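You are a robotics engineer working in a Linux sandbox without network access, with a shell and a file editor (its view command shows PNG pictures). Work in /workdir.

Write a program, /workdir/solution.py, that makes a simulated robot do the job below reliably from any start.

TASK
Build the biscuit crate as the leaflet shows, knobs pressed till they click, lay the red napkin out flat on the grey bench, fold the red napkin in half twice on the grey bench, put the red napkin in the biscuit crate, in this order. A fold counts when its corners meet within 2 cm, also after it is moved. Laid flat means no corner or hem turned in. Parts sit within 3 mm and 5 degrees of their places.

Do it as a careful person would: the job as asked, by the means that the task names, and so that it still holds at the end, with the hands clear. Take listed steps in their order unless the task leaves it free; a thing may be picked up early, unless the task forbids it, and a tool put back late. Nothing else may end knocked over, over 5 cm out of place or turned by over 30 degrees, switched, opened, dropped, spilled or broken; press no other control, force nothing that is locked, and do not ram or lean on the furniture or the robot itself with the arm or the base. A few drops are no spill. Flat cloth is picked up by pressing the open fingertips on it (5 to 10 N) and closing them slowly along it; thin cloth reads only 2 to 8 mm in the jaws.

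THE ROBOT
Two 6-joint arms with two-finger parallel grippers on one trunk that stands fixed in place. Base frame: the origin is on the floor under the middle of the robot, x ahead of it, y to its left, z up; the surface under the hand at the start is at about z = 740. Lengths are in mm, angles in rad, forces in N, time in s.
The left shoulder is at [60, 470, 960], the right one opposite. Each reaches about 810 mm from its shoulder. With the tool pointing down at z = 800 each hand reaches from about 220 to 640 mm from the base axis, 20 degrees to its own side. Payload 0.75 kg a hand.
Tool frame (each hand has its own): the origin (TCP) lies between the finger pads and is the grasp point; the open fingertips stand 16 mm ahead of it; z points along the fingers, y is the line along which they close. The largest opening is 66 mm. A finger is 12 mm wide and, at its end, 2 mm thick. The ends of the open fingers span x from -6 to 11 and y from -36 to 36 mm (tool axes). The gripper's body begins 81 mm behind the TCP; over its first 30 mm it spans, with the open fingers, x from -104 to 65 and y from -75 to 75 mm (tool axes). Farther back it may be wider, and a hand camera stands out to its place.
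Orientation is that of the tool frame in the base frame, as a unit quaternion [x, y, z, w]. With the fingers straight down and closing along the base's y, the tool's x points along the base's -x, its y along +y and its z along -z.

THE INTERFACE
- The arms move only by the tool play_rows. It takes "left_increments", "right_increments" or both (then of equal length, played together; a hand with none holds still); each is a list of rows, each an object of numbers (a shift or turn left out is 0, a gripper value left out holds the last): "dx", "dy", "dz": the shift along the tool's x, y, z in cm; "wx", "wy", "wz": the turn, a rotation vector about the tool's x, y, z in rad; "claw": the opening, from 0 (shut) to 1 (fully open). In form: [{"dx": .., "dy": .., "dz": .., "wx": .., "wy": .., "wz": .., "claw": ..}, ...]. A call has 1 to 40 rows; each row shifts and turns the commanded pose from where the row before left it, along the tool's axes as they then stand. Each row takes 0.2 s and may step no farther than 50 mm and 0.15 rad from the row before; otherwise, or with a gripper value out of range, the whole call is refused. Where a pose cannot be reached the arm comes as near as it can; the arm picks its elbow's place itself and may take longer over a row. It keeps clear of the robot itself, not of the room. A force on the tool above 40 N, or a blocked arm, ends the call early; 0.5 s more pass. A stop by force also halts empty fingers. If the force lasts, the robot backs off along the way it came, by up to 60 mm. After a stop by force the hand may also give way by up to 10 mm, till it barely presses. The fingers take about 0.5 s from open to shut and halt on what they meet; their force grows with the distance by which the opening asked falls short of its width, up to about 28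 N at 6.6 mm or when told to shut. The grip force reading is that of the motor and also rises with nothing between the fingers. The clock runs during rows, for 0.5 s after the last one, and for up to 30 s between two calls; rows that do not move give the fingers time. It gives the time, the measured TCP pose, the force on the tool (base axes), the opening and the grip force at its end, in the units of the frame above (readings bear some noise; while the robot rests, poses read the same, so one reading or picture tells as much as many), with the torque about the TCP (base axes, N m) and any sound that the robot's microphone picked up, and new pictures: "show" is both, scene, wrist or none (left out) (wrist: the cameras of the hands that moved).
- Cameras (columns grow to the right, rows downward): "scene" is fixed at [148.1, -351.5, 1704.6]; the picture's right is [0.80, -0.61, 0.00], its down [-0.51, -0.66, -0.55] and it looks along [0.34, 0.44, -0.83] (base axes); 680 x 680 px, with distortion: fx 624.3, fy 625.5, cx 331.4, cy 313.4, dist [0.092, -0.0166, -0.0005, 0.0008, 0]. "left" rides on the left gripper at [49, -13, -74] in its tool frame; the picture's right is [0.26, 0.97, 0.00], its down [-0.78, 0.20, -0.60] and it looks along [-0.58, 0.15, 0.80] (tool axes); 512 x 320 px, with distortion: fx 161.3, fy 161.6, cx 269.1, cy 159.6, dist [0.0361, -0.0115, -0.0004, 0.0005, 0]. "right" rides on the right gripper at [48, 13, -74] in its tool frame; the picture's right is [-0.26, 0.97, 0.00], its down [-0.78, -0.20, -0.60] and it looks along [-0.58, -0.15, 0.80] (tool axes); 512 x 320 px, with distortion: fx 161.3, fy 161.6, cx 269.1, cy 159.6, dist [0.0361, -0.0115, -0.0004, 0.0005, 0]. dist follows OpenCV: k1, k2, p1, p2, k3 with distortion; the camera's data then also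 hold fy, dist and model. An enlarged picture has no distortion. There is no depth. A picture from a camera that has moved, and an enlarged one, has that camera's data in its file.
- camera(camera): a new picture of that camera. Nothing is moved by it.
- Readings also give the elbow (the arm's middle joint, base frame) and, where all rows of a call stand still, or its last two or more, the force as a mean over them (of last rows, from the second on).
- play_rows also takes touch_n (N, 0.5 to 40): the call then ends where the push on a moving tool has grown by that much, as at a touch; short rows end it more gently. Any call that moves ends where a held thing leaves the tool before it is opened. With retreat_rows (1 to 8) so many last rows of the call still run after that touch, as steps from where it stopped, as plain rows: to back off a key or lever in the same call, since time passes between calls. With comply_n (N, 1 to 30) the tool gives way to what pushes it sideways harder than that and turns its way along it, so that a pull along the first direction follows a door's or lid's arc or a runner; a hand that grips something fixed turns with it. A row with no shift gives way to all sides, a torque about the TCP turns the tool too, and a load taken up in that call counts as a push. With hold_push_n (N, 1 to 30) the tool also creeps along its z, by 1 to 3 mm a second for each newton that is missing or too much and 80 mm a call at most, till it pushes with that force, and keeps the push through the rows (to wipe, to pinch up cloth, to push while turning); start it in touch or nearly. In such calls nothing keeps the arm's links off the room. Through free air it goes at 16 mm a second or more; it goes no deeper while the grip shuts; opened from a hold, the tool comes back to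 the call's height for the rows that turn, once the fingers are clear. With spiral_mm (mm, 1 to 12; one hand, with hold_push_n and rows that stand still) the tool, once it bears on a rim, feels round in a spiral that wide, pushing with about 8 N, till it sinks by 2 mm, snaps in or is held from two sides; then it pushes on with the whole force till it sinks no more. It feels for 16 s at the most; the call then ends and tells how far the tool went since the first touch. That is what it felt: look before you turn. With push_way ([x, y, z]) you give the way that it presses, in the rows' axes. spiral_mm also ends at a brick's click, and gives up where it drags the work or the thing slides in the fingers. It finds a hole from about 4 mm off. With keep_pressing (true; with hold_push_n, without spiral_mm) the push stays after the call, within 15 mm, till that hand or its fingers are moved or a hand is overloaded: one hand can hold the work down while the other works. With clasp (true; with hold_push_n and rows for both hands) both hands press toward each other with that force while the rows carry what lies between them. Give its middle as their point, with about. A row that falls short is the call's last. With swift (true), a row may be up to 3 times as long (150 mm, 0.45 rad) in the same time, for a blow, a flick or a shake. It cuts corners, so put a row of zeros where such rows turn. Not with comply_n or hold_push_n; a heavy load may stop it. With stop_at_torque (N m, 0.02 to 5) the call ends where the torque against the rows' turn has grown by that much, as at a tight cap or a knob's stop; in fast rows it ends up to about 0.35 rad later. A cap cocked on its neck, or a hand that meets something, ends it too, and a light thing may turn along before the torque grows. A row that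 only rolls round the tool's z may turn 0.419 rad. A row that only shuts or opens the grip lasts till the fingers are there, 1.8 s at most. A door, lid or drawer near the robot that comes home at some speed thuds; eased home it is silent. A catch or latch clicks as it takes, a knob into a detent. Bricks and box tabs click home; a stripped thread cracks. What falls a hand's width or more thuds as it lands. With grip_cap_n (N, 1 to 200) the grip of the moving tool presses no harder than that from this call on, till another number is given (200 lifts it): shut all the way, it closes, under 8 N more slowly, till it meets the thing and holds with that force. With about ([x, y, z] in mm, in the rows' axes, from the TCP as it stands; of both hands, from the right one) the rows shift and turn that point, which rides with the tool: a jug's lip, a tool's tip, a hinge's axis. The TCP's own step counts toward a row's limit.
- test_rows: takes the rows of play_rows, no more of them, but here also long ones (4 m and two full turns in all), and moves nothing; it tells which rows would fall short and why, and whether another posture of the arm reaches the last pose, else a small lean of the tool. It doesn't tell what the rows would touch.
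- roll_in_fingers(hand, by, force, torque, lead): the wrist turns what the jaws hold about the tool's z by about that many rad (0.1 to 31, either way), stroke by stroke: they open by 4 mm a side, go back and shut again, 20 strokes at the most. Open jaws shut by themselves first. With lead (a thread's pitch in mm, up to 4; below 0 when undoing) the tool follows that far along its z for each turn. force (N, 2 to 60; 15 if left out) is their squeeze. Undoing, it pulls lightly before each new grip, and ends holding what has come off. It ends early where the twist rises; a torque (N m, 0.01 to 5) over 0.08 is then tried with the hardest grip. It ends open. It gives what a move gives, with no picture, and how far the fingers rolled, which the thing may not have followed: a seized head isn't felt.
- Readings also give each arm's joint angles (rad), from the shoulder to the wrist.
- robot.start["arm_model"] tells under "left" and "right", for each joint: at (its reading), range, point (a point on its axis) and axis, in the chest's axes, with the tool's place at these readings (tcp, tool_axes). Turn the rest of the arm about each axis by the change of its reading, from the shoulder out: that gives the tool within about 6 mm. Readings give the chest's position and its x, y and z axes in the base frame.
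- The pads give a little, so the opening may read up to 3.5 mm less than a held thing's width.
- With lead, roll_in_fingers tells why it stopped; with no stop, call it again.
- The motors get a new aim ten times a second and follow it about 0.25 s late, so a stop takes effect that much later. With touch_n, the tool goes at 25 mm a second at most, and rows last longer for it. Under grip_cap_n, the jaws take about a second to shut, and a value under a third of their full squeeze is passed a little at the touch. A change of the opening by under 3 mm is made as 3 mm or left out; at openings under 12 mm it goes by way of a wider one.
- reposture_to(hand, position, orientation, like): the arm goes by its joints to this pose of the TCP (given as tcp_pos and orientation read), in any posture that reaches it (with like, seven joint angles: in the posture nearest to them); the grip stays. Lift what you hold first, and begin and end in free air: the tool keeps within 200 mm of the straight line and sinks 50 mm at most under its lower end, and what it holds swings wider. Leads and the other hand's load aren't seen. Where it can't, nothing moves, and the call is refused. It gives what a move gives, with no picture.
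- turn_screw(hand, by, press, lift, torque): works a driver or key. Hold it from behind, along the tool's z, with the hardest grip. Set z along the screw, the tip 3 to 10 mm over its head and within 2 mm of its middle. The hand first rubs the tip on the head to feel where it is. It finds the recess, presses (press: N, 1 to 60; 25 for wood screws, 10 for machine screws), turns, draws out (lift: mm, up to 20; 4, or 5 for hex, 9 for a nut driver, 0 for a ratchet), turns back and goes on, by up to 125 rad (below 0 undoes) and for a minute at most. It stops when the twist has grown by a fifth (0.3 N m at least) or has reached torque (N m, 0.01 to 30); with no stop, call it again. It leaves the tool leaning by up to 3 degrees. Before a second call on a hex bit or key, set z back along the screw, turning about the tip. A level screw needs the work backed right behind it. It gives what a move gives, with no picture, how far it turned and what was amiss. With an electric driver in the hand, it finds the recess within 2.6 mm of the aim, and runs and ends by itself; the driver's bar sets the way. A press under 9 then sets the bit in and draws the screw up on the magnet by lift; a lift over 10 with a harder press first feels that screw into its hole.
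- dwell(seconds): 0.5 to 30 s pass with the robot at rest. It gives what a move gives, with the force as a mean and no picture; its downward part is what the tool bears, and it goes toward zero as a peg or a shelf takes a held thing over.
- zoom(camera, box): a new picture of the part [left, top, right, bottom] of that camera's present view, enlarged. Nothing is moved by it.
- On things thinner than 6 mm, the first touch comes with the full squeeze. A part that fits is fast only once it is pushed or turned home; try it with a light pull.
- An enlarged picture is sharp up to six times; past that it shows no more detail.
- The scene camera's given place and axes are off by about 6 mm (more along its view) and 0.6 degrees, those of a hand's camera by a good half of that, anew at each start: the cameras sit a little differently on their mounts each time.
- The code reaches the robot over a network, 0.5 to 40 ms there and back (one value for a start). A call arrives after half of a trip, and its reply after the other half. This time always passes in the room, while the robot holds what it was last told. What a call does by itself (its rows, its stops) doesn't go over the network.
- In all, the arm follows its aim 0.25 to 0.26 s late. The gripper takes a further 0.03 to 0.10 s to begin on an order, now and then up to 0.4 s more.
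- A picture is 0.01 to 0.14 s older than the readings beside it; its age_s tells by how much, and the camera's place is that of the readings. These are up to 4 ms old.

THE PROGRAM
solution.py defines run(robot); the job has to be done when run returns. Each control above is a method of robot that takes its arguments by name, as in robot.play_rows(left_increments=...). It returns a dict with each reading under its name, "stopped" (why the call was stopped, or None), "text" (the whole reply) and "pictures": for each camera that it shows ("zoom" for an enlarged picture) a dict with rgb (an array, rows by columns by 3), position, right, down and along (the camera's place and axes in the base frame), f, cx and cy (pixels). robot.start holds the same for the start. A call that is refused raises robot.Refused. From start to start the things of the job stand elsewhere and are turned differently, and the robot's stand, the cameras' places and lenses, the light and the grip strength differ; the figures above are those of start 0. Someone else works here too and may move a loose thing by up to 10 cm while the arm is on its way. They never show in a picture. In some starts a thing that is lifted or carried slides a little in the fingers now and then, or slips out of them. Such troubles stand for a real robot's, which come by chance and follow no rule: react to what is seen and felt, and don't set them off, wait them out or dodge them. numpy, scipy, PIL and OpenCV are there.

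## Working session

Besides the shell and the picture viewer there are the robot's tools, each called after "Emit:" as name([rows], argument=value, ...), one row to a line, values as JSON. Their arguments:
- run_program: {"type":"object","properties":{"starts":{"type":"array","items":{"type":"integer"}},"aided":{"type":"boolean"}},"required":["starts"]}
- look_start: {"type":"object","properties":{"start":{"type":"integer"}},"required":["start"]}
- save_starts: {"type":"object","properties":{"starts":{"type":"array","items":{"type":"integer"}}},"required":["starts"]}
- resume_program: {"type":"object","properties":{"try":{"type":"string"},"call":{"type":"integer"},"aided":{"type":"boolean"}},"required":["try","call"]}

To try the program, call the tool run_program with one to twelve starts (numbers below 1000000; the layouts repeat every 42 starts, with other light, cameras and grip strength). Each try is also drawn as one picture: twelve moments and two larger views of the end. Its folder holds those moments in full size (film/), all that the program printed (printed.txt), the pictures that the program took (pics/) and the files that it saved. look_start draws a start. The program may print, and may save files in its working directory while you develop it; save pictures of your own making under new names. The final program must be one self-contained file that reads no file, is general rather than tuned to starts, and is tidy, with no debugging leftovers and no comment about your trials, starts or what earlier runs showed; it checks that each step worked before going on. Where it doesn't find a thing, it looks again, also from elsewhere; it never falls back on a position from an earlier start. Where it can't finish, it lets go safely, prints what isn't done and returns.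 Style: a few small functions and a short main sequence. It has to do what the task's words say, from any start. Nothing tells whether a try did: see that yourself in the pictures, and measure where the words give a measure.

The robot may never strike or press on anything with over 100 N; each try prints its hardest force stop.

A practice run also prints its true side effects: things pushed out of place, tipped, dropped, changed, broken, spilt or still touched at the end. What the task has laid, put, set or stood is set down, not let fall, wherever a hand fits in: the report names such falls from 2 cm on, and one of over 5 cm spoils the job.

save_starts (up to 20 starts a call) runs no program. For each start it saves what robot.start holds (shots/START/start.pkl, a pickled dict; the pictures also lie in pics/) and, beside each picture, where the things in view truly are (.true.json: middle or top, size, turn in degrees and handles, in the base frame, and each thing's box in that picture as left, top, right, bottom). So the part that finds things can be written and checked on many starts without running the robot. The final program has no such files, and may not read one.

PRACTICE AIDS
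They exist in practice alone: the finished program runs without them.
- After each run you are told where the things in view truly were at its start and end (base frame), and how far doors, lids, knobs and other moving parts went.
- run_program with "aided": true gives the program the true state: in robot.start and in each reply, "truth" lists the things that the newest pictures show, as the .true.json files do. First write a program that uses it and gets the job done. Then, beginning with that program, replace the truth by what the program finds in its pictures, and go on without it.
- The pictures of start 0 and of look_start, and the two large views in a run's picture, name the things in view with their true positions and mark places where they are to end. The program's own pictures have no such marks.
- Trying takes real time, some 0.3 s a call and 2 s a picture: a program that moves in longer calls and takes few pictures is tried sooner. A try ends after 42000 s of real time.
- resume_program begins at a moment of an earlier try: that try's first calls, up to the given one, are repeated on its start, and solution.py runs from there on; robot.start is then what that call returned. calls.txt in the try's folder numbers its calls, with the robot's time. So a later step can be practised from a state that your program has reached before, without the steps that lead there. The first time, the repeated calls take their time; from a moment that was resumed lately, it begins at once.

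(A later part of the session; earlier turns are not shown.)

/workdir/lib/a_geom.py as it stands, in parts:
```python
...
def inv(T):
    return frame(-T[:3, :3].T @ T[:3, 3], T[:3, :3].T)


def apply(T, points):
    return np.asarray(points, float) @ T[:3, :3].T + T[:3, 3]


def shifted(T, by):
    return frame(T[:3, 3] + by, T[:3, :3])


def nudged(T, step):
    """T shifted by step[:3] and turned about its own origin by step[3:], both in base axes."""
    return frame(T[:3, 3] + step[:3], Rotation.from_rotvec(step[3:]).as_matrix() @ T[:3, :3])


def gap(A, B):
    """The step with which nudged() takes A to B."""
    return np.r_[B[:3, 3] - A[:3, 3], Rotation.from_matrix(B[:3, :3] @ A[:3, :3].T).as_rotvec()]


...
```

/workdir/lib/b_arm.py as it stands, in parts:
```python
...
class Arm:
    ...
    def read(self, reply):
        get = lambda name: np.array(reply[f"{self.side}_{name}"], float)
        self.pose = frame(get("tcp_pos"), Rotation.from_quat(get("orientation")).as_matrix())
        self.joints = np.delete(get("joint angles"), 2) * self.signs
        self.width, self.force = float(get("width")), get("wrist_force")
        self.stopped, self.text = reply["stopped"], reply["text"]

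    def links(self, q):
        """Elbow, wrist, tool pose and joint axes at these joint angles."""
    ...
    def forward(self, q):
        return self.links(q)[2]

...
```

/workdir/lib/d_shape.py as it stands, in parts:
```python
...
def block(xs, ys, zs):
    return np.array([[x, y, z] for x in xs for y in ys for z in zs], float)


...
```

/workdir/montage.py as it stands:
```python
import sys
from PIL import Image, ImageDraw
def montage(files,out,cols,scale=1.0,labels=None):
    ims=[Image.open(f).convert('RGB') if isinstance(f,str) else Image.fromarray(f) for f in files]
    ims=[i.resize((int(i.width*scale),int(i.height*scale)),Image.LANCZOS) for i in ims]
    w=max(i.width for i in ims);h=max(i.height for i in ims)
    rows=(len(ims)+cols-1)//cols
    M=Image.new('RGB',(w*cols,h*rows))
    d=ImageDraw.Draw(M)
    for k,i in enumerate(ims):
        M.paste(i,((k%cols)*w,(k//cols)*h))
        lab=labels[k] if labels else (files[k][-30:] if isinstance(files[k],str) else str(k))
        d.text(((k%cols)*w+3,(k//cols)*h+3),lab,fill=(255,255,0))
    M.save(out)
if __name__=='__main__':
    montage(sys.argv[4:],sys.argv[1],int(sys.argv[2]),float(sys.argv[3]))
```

```bash
cd /workdir; cut -c1-230 runs/012_start2/log.txt; tail -8 runs/012_start5/log.txt | cut -c1-230
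cat > t6.py <<'EOF'
exec(open('/workdir/load.py').read())
from scipy.optimize import least_squares
class A(Arm):
    def __init__(s,sh): s.shoulder=sh
for s in (2,5,0):
    o=pickle.load(open(f'runs/012_start{s}/out.pkl','rb'))
    for side in ('left','right'):
        D=[x for x in o if x['side']==side and x['m'][0]>0.5*x['m'][1]]
        a=A(D[0]['shoulder'])
        def model(x,q,mount):
            e,w,T,ax=a.links(q)
            lever=lambda p,j: np.cross(T[:3,3]-100*T[:3,2]-p,-Z)@ax[j]/500
            fl=np.array([0,x[15]*lever(a.shoulder,1),x[16]*lever(e,2),x[17]*lever(w,3)*5,x[18]*lever(w,4)*5,0])
            return shifted(a.forward(q+np.radians(x[:6]+fl)),x[12:15])@mount@nudged(np.eye(4),np.r_[x[6:9],np.radians(x[9:12])])
        for name,pf in (('noflex',1e-3),('flex',1.0)):
            prior=np.r_[[1,1,1,3,3,3],[3]*3,[.4]*3,[2]*3,[pf]*4]
            def res(x):
                r=[np.linalg.cholesky(np.linalg.inv(d['doubt']+np.diag([.3]*3+[.001]*3)**2)).T@gap(model(x,d['q'],d['mount']),d['T']) for d in D]
                return np.r_[np.concatenate(r),x/prior]
            f=least_squares(res,np.zeros(19)); x=f.x
            g=np.array([gap(model(x,d['q'],d['mount']),d['T']) for d in D])
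            sd=np.sqrt(np.diag(np.linalg.inv(f.jac.T@f.jac)))
            print(s,side,name,len(D),'cost %.0f'%f.cost,x,'rms',g[:,:3].std(0),np.degrees(g[:,3:].std(0)))
        print('     sd',sd)
EOF
python3 t6.py
```

```text
   5 [-0. -0.  0. -0. -0. -0.]
  11 left -1 [-26.17   1.68 111.54 -35.63  46.31  80.38] e0 [ 0.03  0.07  0.91  0.57 -0.03 -0.55] e [ 0.2   1.99 -0.2   0.39  0.41 -0.11] 1025 1182
  18 left 1 [-39.45  39.55  35.07 -13.5  106.56  24.05] e0 [ 0.13 -0.03  1.46  0.11 -0.74  0.32] e [-0.25  0.1   1.06  0.12 -0.42 -0.18] 962 1162
  24 left -1 [-46.53  23.78  81.64   2.44  61.18 -48.42] e0 [ 0.17  2.52  0.05 -0.11  0.15  0.39] e [ 0.04  2.52 -0.09  0.41  0.42  0.23] 798 1346
  30 left 1 [-41.24  41.26  61.42  -2.19  76.75  84.27] e0 [-0.09  0.22  1.09 -0.   -0.46 -0.29] e [-0.1   0.38  0.81 -0.07 -0.24  0.  ] 761 1270
  36 left -1 [-39.19  -6.06 117.49 -14.28  37.37  74.01] e0 [-0.13  1.75  0.16 -0.09  0.1   0.46] e [ 0.04  1.88 -0.08  0.27  0.27  0.06] 910 1098
  41 left 1 [-48.52  41.06  53.22  13.61  81.77  74.37] e0 [ 0.11  0.42  0.59 -0.16  0.05  0.05] e [-0.13 -0.01  1.36 -0.18 -0.41 -0.42] 997 1422
  46 left -1 [-39.8   24.97  66.01  -6.42  79.22  19.01] e0 [-0.11  2.75 -0.28  0.18  0.38  0.22] e [ 0.12  2.64 -0.25  0.28  0.49  0.26] 975 1128
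  51 left 1 [-26.11  34.55  48.51 -26.08  96.12  11.71] e0 [-0.25  0.21  0.93  0.63 -0.43  0.21] e [-0.17  0.    1.26  0.19 -0.34  0.09] 936 1150
  56 left -1 [-43.64  46.77  40.82   5.97  96.78 -17.31] e0 [ 0.17  0.08  1.31 -0.32 -0.65  0.31] e [ 0.18  2.74  0.27 -0.08  0.04  0.15] 531 1000
  61 left 1 [-26.6   14.85 102.53 -28.11  40.31  93.14] e0 [-0.17  2.19 -0.13  0.42  0.32 -0.36] e [ 0.01  0.27  0.64  0.13 -0.02  0.08] 1003 1530
  66 left -1 [-63.13  22.58  73.38  21.    77.01  16.91] e0 [ 0.2   0.35  0.76 -0.36 -0.22  0.39] e [ 0.11  2.37  0.08 -0.12  0.33  0.36] 890 1209
  71 left 1 [-46.35  16.63  79.76  11.07  69.57  53.5 ] e0 [-0.15  2.14  0.16 -0.03  0.09 -0.27] e [-0.09  0.4   0.37 -0.19  0.23  0.11] 894 1274
  76 left -1 [-38.65  35.97  41.26 -14.79  92.33 -47.21] e0 [-0.14 -0.    1.51  0.22 -0.59  0.36] e [ 0.25  3.1  -0.8   0.09  0.87  0.21] 986 1259
  81 left 1 [-71.8   17.07  88.26  24.74  68.63  -3.44] e0 [ 0.13  2.33 -0.23 -0.15  0.4  -0.04] e [-0.17  0.02  1.07 -0.27 -0.46 -0.12] 1161 1410
  87 left -1 [-49.32  20.21  77.44   4.18  62.23  95.28] e0 [-0.05  0.34  0.72 -0.2   0.29  0.16] e [ 0.28  2.49 -0.05 -0.07  0.32  0.44] 1224 1402
  92 left 1 [-69.28  26.8   88.16  54.29  76.34 -32.11] e0 [ 0.19  0.3   0.11 -0.47 -0.29  0.29] e [-0.12  0.14  0.89 -0.34 -0.37 -0.22] 899 1569
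 100 right -1 [ 56.23  39.46  66.26 -14.55  41.98   6.58] e0 [-0.07  0.4   0.75  0.18  0.43 -0.22] e [ 0.16  2.87 -0.02  0.21  0.49  0.32] 1133 1569
 106 right 1 [  47.65   43.37   55.8    24.51   51.4  -115.91] e0 [ 0.12  2.25  0.68 -0.24 -0.04  0.24] e [-0.09  0.27  0.97 -0.32  0.02 -0.04] 1139 1645
 112 right -1 [ 62.91  20.03  75.34 -21.3   63.5   51.29] e0 [-0.29  2.55 -0.06  0.61 -0.21 -0.53] e [ 0.24  2.63 -0.25  0.3   0.48  0.11] 732 1116
 118 right 1 [ 63.86  53.93  38.88 -23.22  61.86 -48.6 ] e0 [0.27 0.61 0.54 0.01 0.44 0.36] e [-0.14  0.7   0.27  0.02  0.16 -0.12] 953 1184
 123 right -1 [ 35.88  37.69  54.41  23.05  63.61 -79.57] e0 [ 0.25  2.95 -0.08 -0.52 -0.06  0.06] e [ 0.15  2.92 -0.14 -0.11  0.5   0.11] 1149 1470
 128 right 1 [ 53.47  36.25  78.63  34.44  28.84 -10.45] e0 [-0.16  2.82 -0.1  -0.02  0.3  -0.23] e [-0.07  0.17  1.18 -0.16 -0.5  -0.02] 1041 1405
 133 right -1 [ 79.09  38.71  52.17 -52.69  83.16   0.59] e0 [-0.19  0.57  0.51  0.48  0.08 -0.15] e [0.16 2.56 0.39 0.31 0.11 0.17] 827 1396
 138 right 1 [51.36 28.42 73.91 19.76 51.11 -8.06] e0 [ 0.16  2.59 -0.01 -0.31  0.34 -0.07] e [-0.13  0.15  1.21 -0.12 -0.4  -0.13] 1084 1313
 143 right -1 [ 38.03  43.09  48.65  17.3   66.54 -39.06] e0 [ 0.15  0.64  0.48 -0.01  0.13  0.23] e [ 0.24  3.16 -0.34 -0.05  0.34  0.36] 808 1203
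 148 right 1 [ 53.    36.07  67.01  23.97  59.57 -54.54] e0 [-0.13  2.6   0.28 -0.12 -0.    0.18] e [-0.27  0.14  1.11 -0.15 -0.28 -0.33] 881 998
 153 right -1 [ 36.97  35.64  52.12  13.21  70.69 -35.55] e0 [ 0.1   0.26  1.17  0.12 -0.42 -0.12] e [ 0.13  2.61  0.52  0.07 -0.2   0.02] 884 1201
 157 right 1 [ 46.38  17.91  86.84  19.82  48.17 -11.32] e0 [-0.1   2.44 -0.12 -0.39  0.29  0.06] e [-0.2   0.12  1.07 -0.24 -0.26 -0.45] 1236 1449
 162 right -1 [ 52.81  35.27  70.82  -8.83  33.59 -68.8 ] e0 [-0.19  0.4   0.8   0.34  0.23 -0.13] e [ 0.28  2.84 -0.04 -0.23  0.3   0.58] 1122 1570
 167 right 1 [45.01 46.93 65.47 52.51 42.08 -8.79] e0 [ 0.1   0.52  0.48 -0.28  0.04 -0.06] e [-0.17  0.36  0.92 -0.08 -0.39 -0.17] 835 1313
 173 right -1 [52.22 29.77 68.56 -5.13 55.86 30.34] e0 [-0.24  2.57  0.37  0.31 -0.35 -0.26] e [ 0.25  2.71 -0.04 -0.17  0.18  0.38] 1052 1465
 178 right 1 [ 48.91  44.05  60.01  24.51  55.3  -68.16] e0 [ 0.15  0.36  0.77 -0.22  0.11  0.31] e [-0.09  0.41  0.91 -0.63 -0.24  0.19] 1085 1221
 182  l p [459.6  92.4 776.2] err [-0.4  2.4 -3.8] [0.46 0.47 0.27] F [ 2.4 -2.7  3.8] w 66.0  
 184  l p [461.   91.1 771.6] err [ 1.   1.1 -0.4] [-0.03 -0.07  0.13] F [ 0.  -0.8  0.6] w 66.0 stopped in row 4 (left hand): the force on the tool changed  
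 185  l p [461.   91.1 771.6] err [1.  1.1 3.6] [-0.03 -0.07  0.13] F [-2.1  0.6  3.7] w 66.0  
 189  l p [419.7  54.5 771.1] err [9.7 4.5 3.1] [ 0.14 -0.52  0.19] F [ 7.3 -4.   4.9] w 66.0  
 190 [{'name': 'crate base', 'centre': [458.0, 89.0, 779.0], 'size': [252.0, 252.0, 78.0], 'yaw': -100.0, 'tilt': 0, 'foot_top_z': [740.0, 818.0]}]
 193  l p [412.7  51.7 771.3] err [2.7 1.7 3.3] [-0.07 -0.55  0.14] F [-2.5  4.6  3.8] w 66.0  
 195  l p [410.6  53.5 900. ] err [  0.6   3.5 -18. ] [1.68 0.63 0.43] F [-0.2  0.7 -5.6] w 66.0  
 195 [{'name': 'crate base', 'centre': [458.0, 89.0, 779.0], 'size': [252.0, 252.0, 78.0], 'yaw': -100.0, 'tilt': 0, 'foot_top_z': [740.0, 818.0]}]
 184  l p [435.3  99.4 778.4] err [ 0.3  1.4 -1.6] [0.32 0.41 0.16] F [ 0.9 -2.1  3.7] w 66.0  
 185  l p [436.4  98.3 767.9] err [ 1.4  0.3 -0.1] [-0.19 -0.12  0.23] F [ 0.2 -0.2  0.7] w 65.8 stopped in row 5 (left hand): the force on the tool changed  
 187  l p [436.7  98.1 768. ] err [1.7 0.1 4. ] [-0.36 -0.17  0.32] F [ 0.8 -1.1  3.1] w 66.0  
 191  l p [393.6  60.8 767.3] err [8.6 2.8 3.3] [-0.18 -0.62  0.28] F [ 6.6 -2.9  5. ] w 66.0  
 192 [{'name': 'crate base', 'centre': [432.0, 95.0, 779.0], 'size': [252.0, 252.0, 78.0], 'yaw': -83.0, 'tilt': 0, 'foot_top_z': [740.0, 818.0]}]
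 195  l p [387.4  60.  767.6] err [2.4 2.  3.6] [-0.38 -0.21  0.45] F [-6.4  9.2  2.3] w 66.0  
 196  l p [384.8  62.4 895.9] err [ -0.2   4.4 -18.1] [1.54 1.04 0.53] F [-0.7  0.2 -7. ] w 66.0  
 197 [{'name': 'crate base', 'centre': [432.0, 95.0, 779.0], 'size': [252.0, 252.0, 78.0], 'yaw': -83.0, 'tilt': 0, 'foot_top_z': [740.0, 818.0]}]
2 left noflex 16 cost 24 [ 0.77  0.07 -0.17 -1.05  2.77 -0.    2.81 -1.2  -7.81 -0.28  0.01 -0.05  6.5  -2.04 -2.07 -0.    0.    0.    0.  ] rms [0.41 0.33 0.33] [0.05 0.06 0.04]
2 left flex 16 cost 23 [ 0.77  0.31 -0.53 -1.05  2.75  0.    2.78 -1.43 -7.52 -0.29  0.01 -0.04  6.19 -1.78 -1.31 -0.14  0.48  0.04 -0.02] rms [0.37 0.35 0.3 ] [0.06 0.05 0.04]
     sd [0.07 0.22 0.3  0.03 0.06 0.4  0.44 0.36 0.42 0.03 0.24 0.32 0.56 0.55 0.79 0.14 0.46 0.08 0.14]
2 right noflex 16 cost 21 [-0.05 -0.03  0.28  0.02  0.65 -1.41 -1.01 -1.16 -2.26 -0.09  0.01 -0.    4.46 -0.46 -0.99 -0.   -0.   -0.   -0.  ] rms [0.35 0.38 0.47] [0.07 0.05 0.05]
2 right flex 16 cost 21 [-0.05 -0.02  0.31  0.02  0.66 -1.41 -1.   -1.04 -2.37 -0.08  0.01 -0.    4.47 -0.46 -1.18 -0.01 -0.06 -0.03 -0.05] rms [0.35 0.37 0.47] [0.07 0.05 0.05]
     sd [0.05 0.25 0.41 0.03 0.06 0.4  0.41 0.35 0.44 0.05 0.24 0.32 0.59 0.62 0.89 0.14 0.62 0.07 0.14]
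5 left noflex 16 cost 46 [-0.17 -0.1  -0.33 -0.32  0.43 -4.37  1.73  1.26 -9.22 -0.21 -0.29 -0.35  1.02  1.32 -2.48  0.   -0.    0.    0.  ] rms [0.63 0.31 0.55] [0.08 0.09 0.03]
5 left flex 16 cost 43 [-0.17 -0.27 -0.01 -0.33  0.38 -4.37  1.65  0.76 -8.71 -0.22 -0.28 -0.33  1.27  1.16 -1.74  0.12 -0.38  0.2   0.21] rms [0.6  0.3  0.56] [0.05 0.08 0.03]
     sd [0.07 0.2  0.33 0.03 0.06 0.4  0.42 0.35 0.44 0.03 0.24 0.32 0.54 0.53 0.74 0.13 0.53 0.09 0.14]
5 right noflex 16 cost 48 [-1.42 -0.13  0.53  3.42 -0.79  4.41 -1.56 -3.67  4.45 -0.11 -0.36 -0.14 -3.26 -1.57  0.59 -0.   -0.   -0.   -0.  ] rms [0.48 0.42 0.63] [0.08 0.07 0.05]
5 right flex 16 cost 44 [-1.42 -0.12  0.81  3.4  -0.71  4.41 -1.58 -3.1   3.78 -0.1  -0.35 -0.13 -3.13 -1.02 -0.45 -0.06 -0.34 -0.08 -0.28] rms [0.46 0.45 0.62] [0.07 0.06 0.05]
     sd [0.05 0.24 0.35 0.03 0.06 0.4  0.39 0.39 0.44 0.03 0.24 0.32 0.58 0.61 0.88 0.14 0.51 0.07 0.13]
0 left noflex 16 cost 52 [-1.18  0.23  0.03  3.61 -1.46  1.06 -6.3   2.06  3.04 -0.13  0.07  0.2  -4.08 -1.73 -0.36  0.   -0.    0.   -0.  ] rms [0.53 0.79 0.58] [0.08 0.1  0.07]
0 left flex 16 cost 51 [-1.2   0.02  0.04  3.61 -1.47  1.05 -6.3   1.95  3.1  -0.14  0.07  0.2  -3.74 -1.9  -0.28  0.13  0.16  0.07 -0.05] rms [0.55 0.73 0.57] [0.08 0.1  0.08]
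     sd [0.06 0.21 0.28 0.03 0.06 0.4  0.38 0.34 0.42 0.03 0.24 0.32 0.52 0.56 0.77 0.14 0.45 0.08 0.14]
0 right noflex 16 cost 31 [-0.58 -0.17 -0.42  1.46 -1.19  1.23 -3.52  0.82  1.32 -0.23  0.08  0.15 -7.13  0.4  -2.29  0.    0.    0.    0.  ] rms [0.58 0.46 0.45] [0.08 0.1  0.08]
0 right flex 16 cost 28 [-0.56 -0.39 -0.41  1.46 -1.3   1.25 -3.53  0.19  2.09 -0.25  0.07  0.15 -7.05  0.   -1.43  0.14  0.1   0.15  0.2 ] rms [0.56 0.42 0.47] [0.07 0.09 0.08]
     sd [0.06 0.26 0.42 0.03 0.11 0.4  0.38 0.48 0.61 0.04 0.24 0.32 0.59 0.7  1.1  0.15 0.63 0.09 0.2 ]
```

```bash
cd /workdir; cat > t7.py <<'EOF'
exec(open('/workdir/load.py').read())
cal={(2,'left'):[2.81,-1.2,-7.81,-0.28,0.01,-0.05],(2,'right'):[-1.01,-1.16,-2.26,-0.09,0.01,0],(5,'left'):[1.73,1.26,-9.22,-0.21,-0.29,-0.35],(5,'right'):[-1.56,-3.67,4.45,-0.11,-0.36,-0.14],(0,'left'):[-6.3,2.06,3.04,-0.13,0.07,0.2],(0,'right'):[-3.52,0.82,1.32,-0.23,0.08,0.15]}
ims=[]
for (s,side),x in cal.items():
    o=[d for d in pickle.load(open(f'runs/012_start{s}/out.pkl','rb')) if d['side']==side]
    M=o[0]['mount']; M2=M@nudged(np.eye(4),np.r_[x[:3],np.radians(x[3:])])
    print(s,side,M[:3,3],M2[:3,3]-M[:3,3])
    fs=sorted(glob.glob(f'runs/012_start{s}/pics/*zoom.json'))[1:]
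    f=fs[0 if side=='left' else 80]; j=json.load(open(f)); j=j.get('camera',j)
    if not ims: print(j)
    rgb=np.array(Image.open(f[:-4]+'png').convert('RGB'))
    k=4; im=cv2.resize((255*(rgb/255.)**0.5).astype(np.uint8),None,fx=k,fy=k,interpolation=cv2.INTER_CUBIC)
    for m,c in ((M,(255,0,0)),(M2,(0,255,0))):
        for p in block([-6,6],[-35,-33,33,35],[16]):
            l=apply(inv(m),p); px=np.array([j['cx'],j['cy']])+j['f']*l[:2]/l[2]
            cv2.circle(im,tuple((px*k).astype(int)),2,c,-1)
    ims.append(im[90*k:200*k,170*k:370*k])
montage(ims,'tmp/m1.png',2,1)
EOF
python3 t7.py
```

```text
2 left [ 48.63 -12.76 -73.2 ] [ 6.15  1.28 -5.56]
{'position': [379.4, 287.8, 995.6], 'right': [0.9484, 0.3152, -0.0358], 'down': [0.137, -0.305, 0.9424], 'along': [0.2861, -0.8987, -0.3324], 'f': 152.9, 'cx': 271.2, 'cy': 158.7, 'age_s': 0.025}
2 right [ 48.84  12.92 -73.27] [ 2.46 -0.39 -1.12]
5 left [ 47.86 -12.71 -72.62] [ 4.76  0.51 -8.17]
5 right [ 48.62  13.31 -73.77] [ 0.69 -1.43  5.76]
0 left [ 48.39 -12.86 -73.29] [-4.97 -5.2   1.21]
0 right [ 48.24  13.17 -73.15] [-0.5  -3.77  0.56]
```

View /workdir/tmp/m1.png

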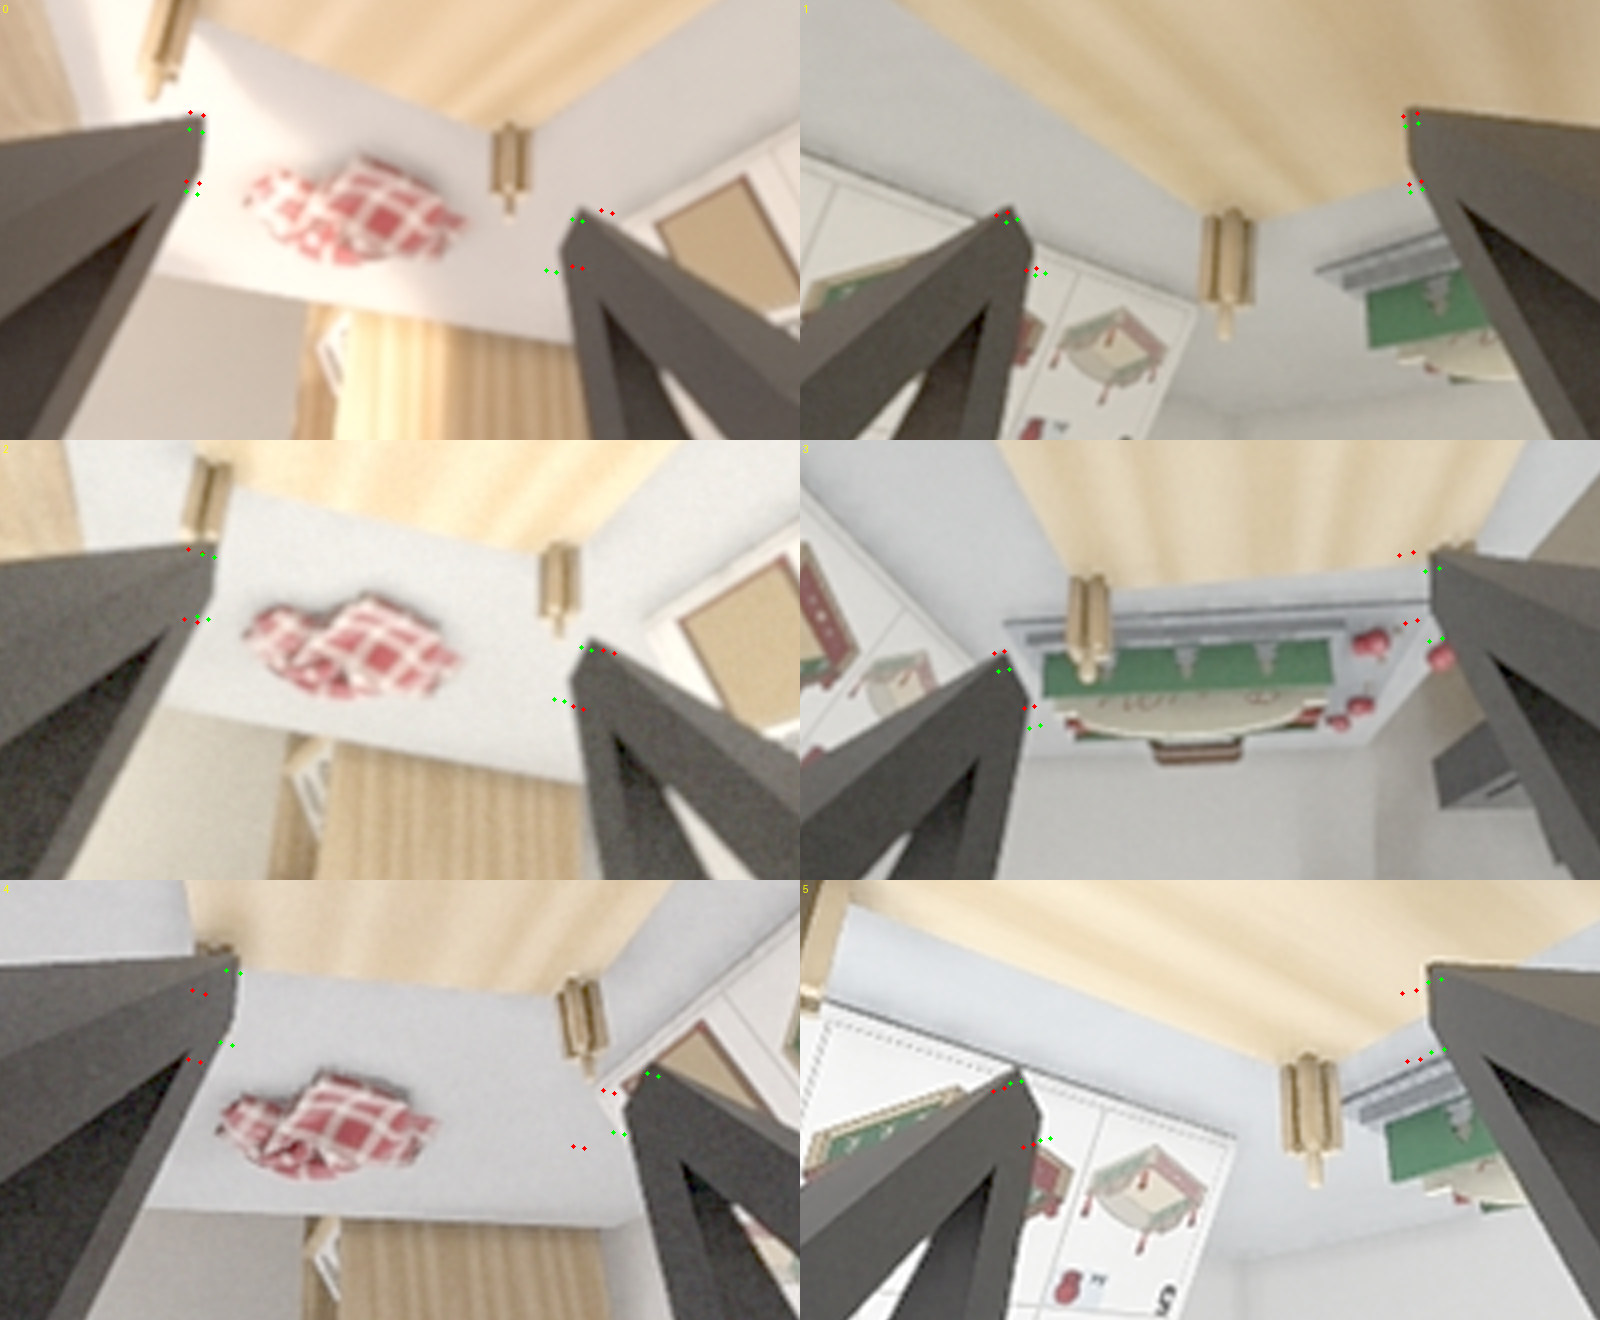

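```bash
cd /workdir; cp -r lib lib_v1; cat > t8.py <<'EOF'
exec(open('/workdir/load.py').read())
class A(Arm):
    def __init__(s,sh): s.shoulder=sh
np.set_printoptions(precision=4)
for s in (2,5,0):
    o=pickle.load(open(f'runs/012_start{s}/out.pkl','rb'))
    for side in ('left','right'):
        D=[x for x in o if x['side']==side]; a=A(D[0]['shoulder'])
        M=[inv(a.forward(d['qr']))@a.forward(d['q'])@d['mount'] for d in D]
        print(s,side,a.shoulder,np.mean([m[:3,3] for m in M],0),np.std([m[:3,3] for m in M],0),Rotation.from_matrix([m[:3,:3] for m in M]).mean().as_rotvec(), D[0]['mount'][:3,3])
        lev=np.array([np.hypot(*(a.links(d['q'])[1]-a.shoulder)[:2]) for d in D]); e=np.degrees([d['qr']-d['qc'] for d in D]); up=np.array([d['s']<0 for d in D])
        print('  up',np.polyfit(lev[up],e[up,1],1),'down',e[~up,1].mean(),'elbow',e[up,2].mean(),e[~up,2].mean(),'w',e[up].mean(0),e[~up].mean(0))
EOF
python3 t8.py
```

```text
2 left [ 59.9 470.1 960. ] [ 48.8311 -12.9927 -73.2284] [0.1479 0.3382 0.201 ] [-0.543  -0.4192  1.2652] [ 48.634  -12.7596 -73.1952]
  up [0.0042 0.5465] down 0.16266521381307772 elbow -0.14021934757845098 0.9336859259368441 w [ 0.1515  2.4666 -0.1402  0.1473  0.3943  0.2016] [-0.1261  0.1627  0.9337 -0.0729 -0.2535 -0.082 ]
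2 right [  59.9 -469.9  960. ] [ 48.6356  13.1793 -73.4724] [0.2108 0.2332 0.1512] [-0.4478 -0.5826  1.7607] [ 48.84    12.92   -73.2686]
  up [0.0035 0.9502] down 0.2885393726252563 elbow 0.010535575854964969 0.9543350412271341 w [0.2017 2.7877 0.0105 0.0405 0.2764 0.2559] [-0.144   0.2885  0.9543 -0.2102 -0.2365 -0.1338]
5 left [ 59.9 470.  960. ] [ 48.1535 -12.6512 -72.6072] [0.1986 0.2587 0.1318] [-0.5427 -0.4185  1.2634] [ 47.8562 -12.7131 -72.623 ]
  up [ 0.006  -0.1462] down 0.3496038981938424 elbow -0.22165986457250528 0.7439493973404071 w [ 0.1199  2.3501 -0.2217  0.0973  0.2914  0.324 ] [-0.0699  0.3496  0.7439 -0.1438 -0.0066 -0.1108]
5 right [  59.9 -470.   960. ] [ 48.4959  12.8504 -73.5643] [0.1988 0.168  0.1619] [-0.449  -0.5818  1.7601] [ 48.6156  13.3108 -73.774 ]
  up [0.0037 1.0239] down 0.19727092742158353 elbow -0.06968876441268256 1.059616924033231 w [ 0.1445  2.9095 -0.0697 -0.0512  0.4176  0.1983] [-0.1112  0.1973  1.0596 -0.2151 -0.3604 -0.1968]
0 left [ 60.  470.2 959.9] [ 48.6393 -12.7872 -73.1934] [0.3674 0.2138 0.1469] [-0.5439 -0.4187  1.2629] [ 48.3876 -12.8593 -73.2937]
  up [0.0039 0.5721] down 0.2324162349119812 elbow -0.02482378674071937 0.9552032985681387 w [ 0.1404  2.3306 -0.0248  0.0862  0.2252  0.1586] [-0.1822  0.2324  0.9552 -0.1143 -0.3953 -0.1573]
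0 right [  60.  -469.8  959.9] [ 48.5672  12.6597 -73.3849] [0.221  0.26   0.1704] [-0.4481 -0.5813  1.7582] [ 48.2393  13.1678 -73.1472]
  up [-0.0015  3.7891] down 0.5195959845702625 elbow -0.07193540100802745 0.6736849539546376 w [ 0.1473  2.9841 -0.0719  0.0981  0.4257  0.1874] [-0.1736  0.5196  0.6737 -0.1898 -0.0168 -0.1862]
```

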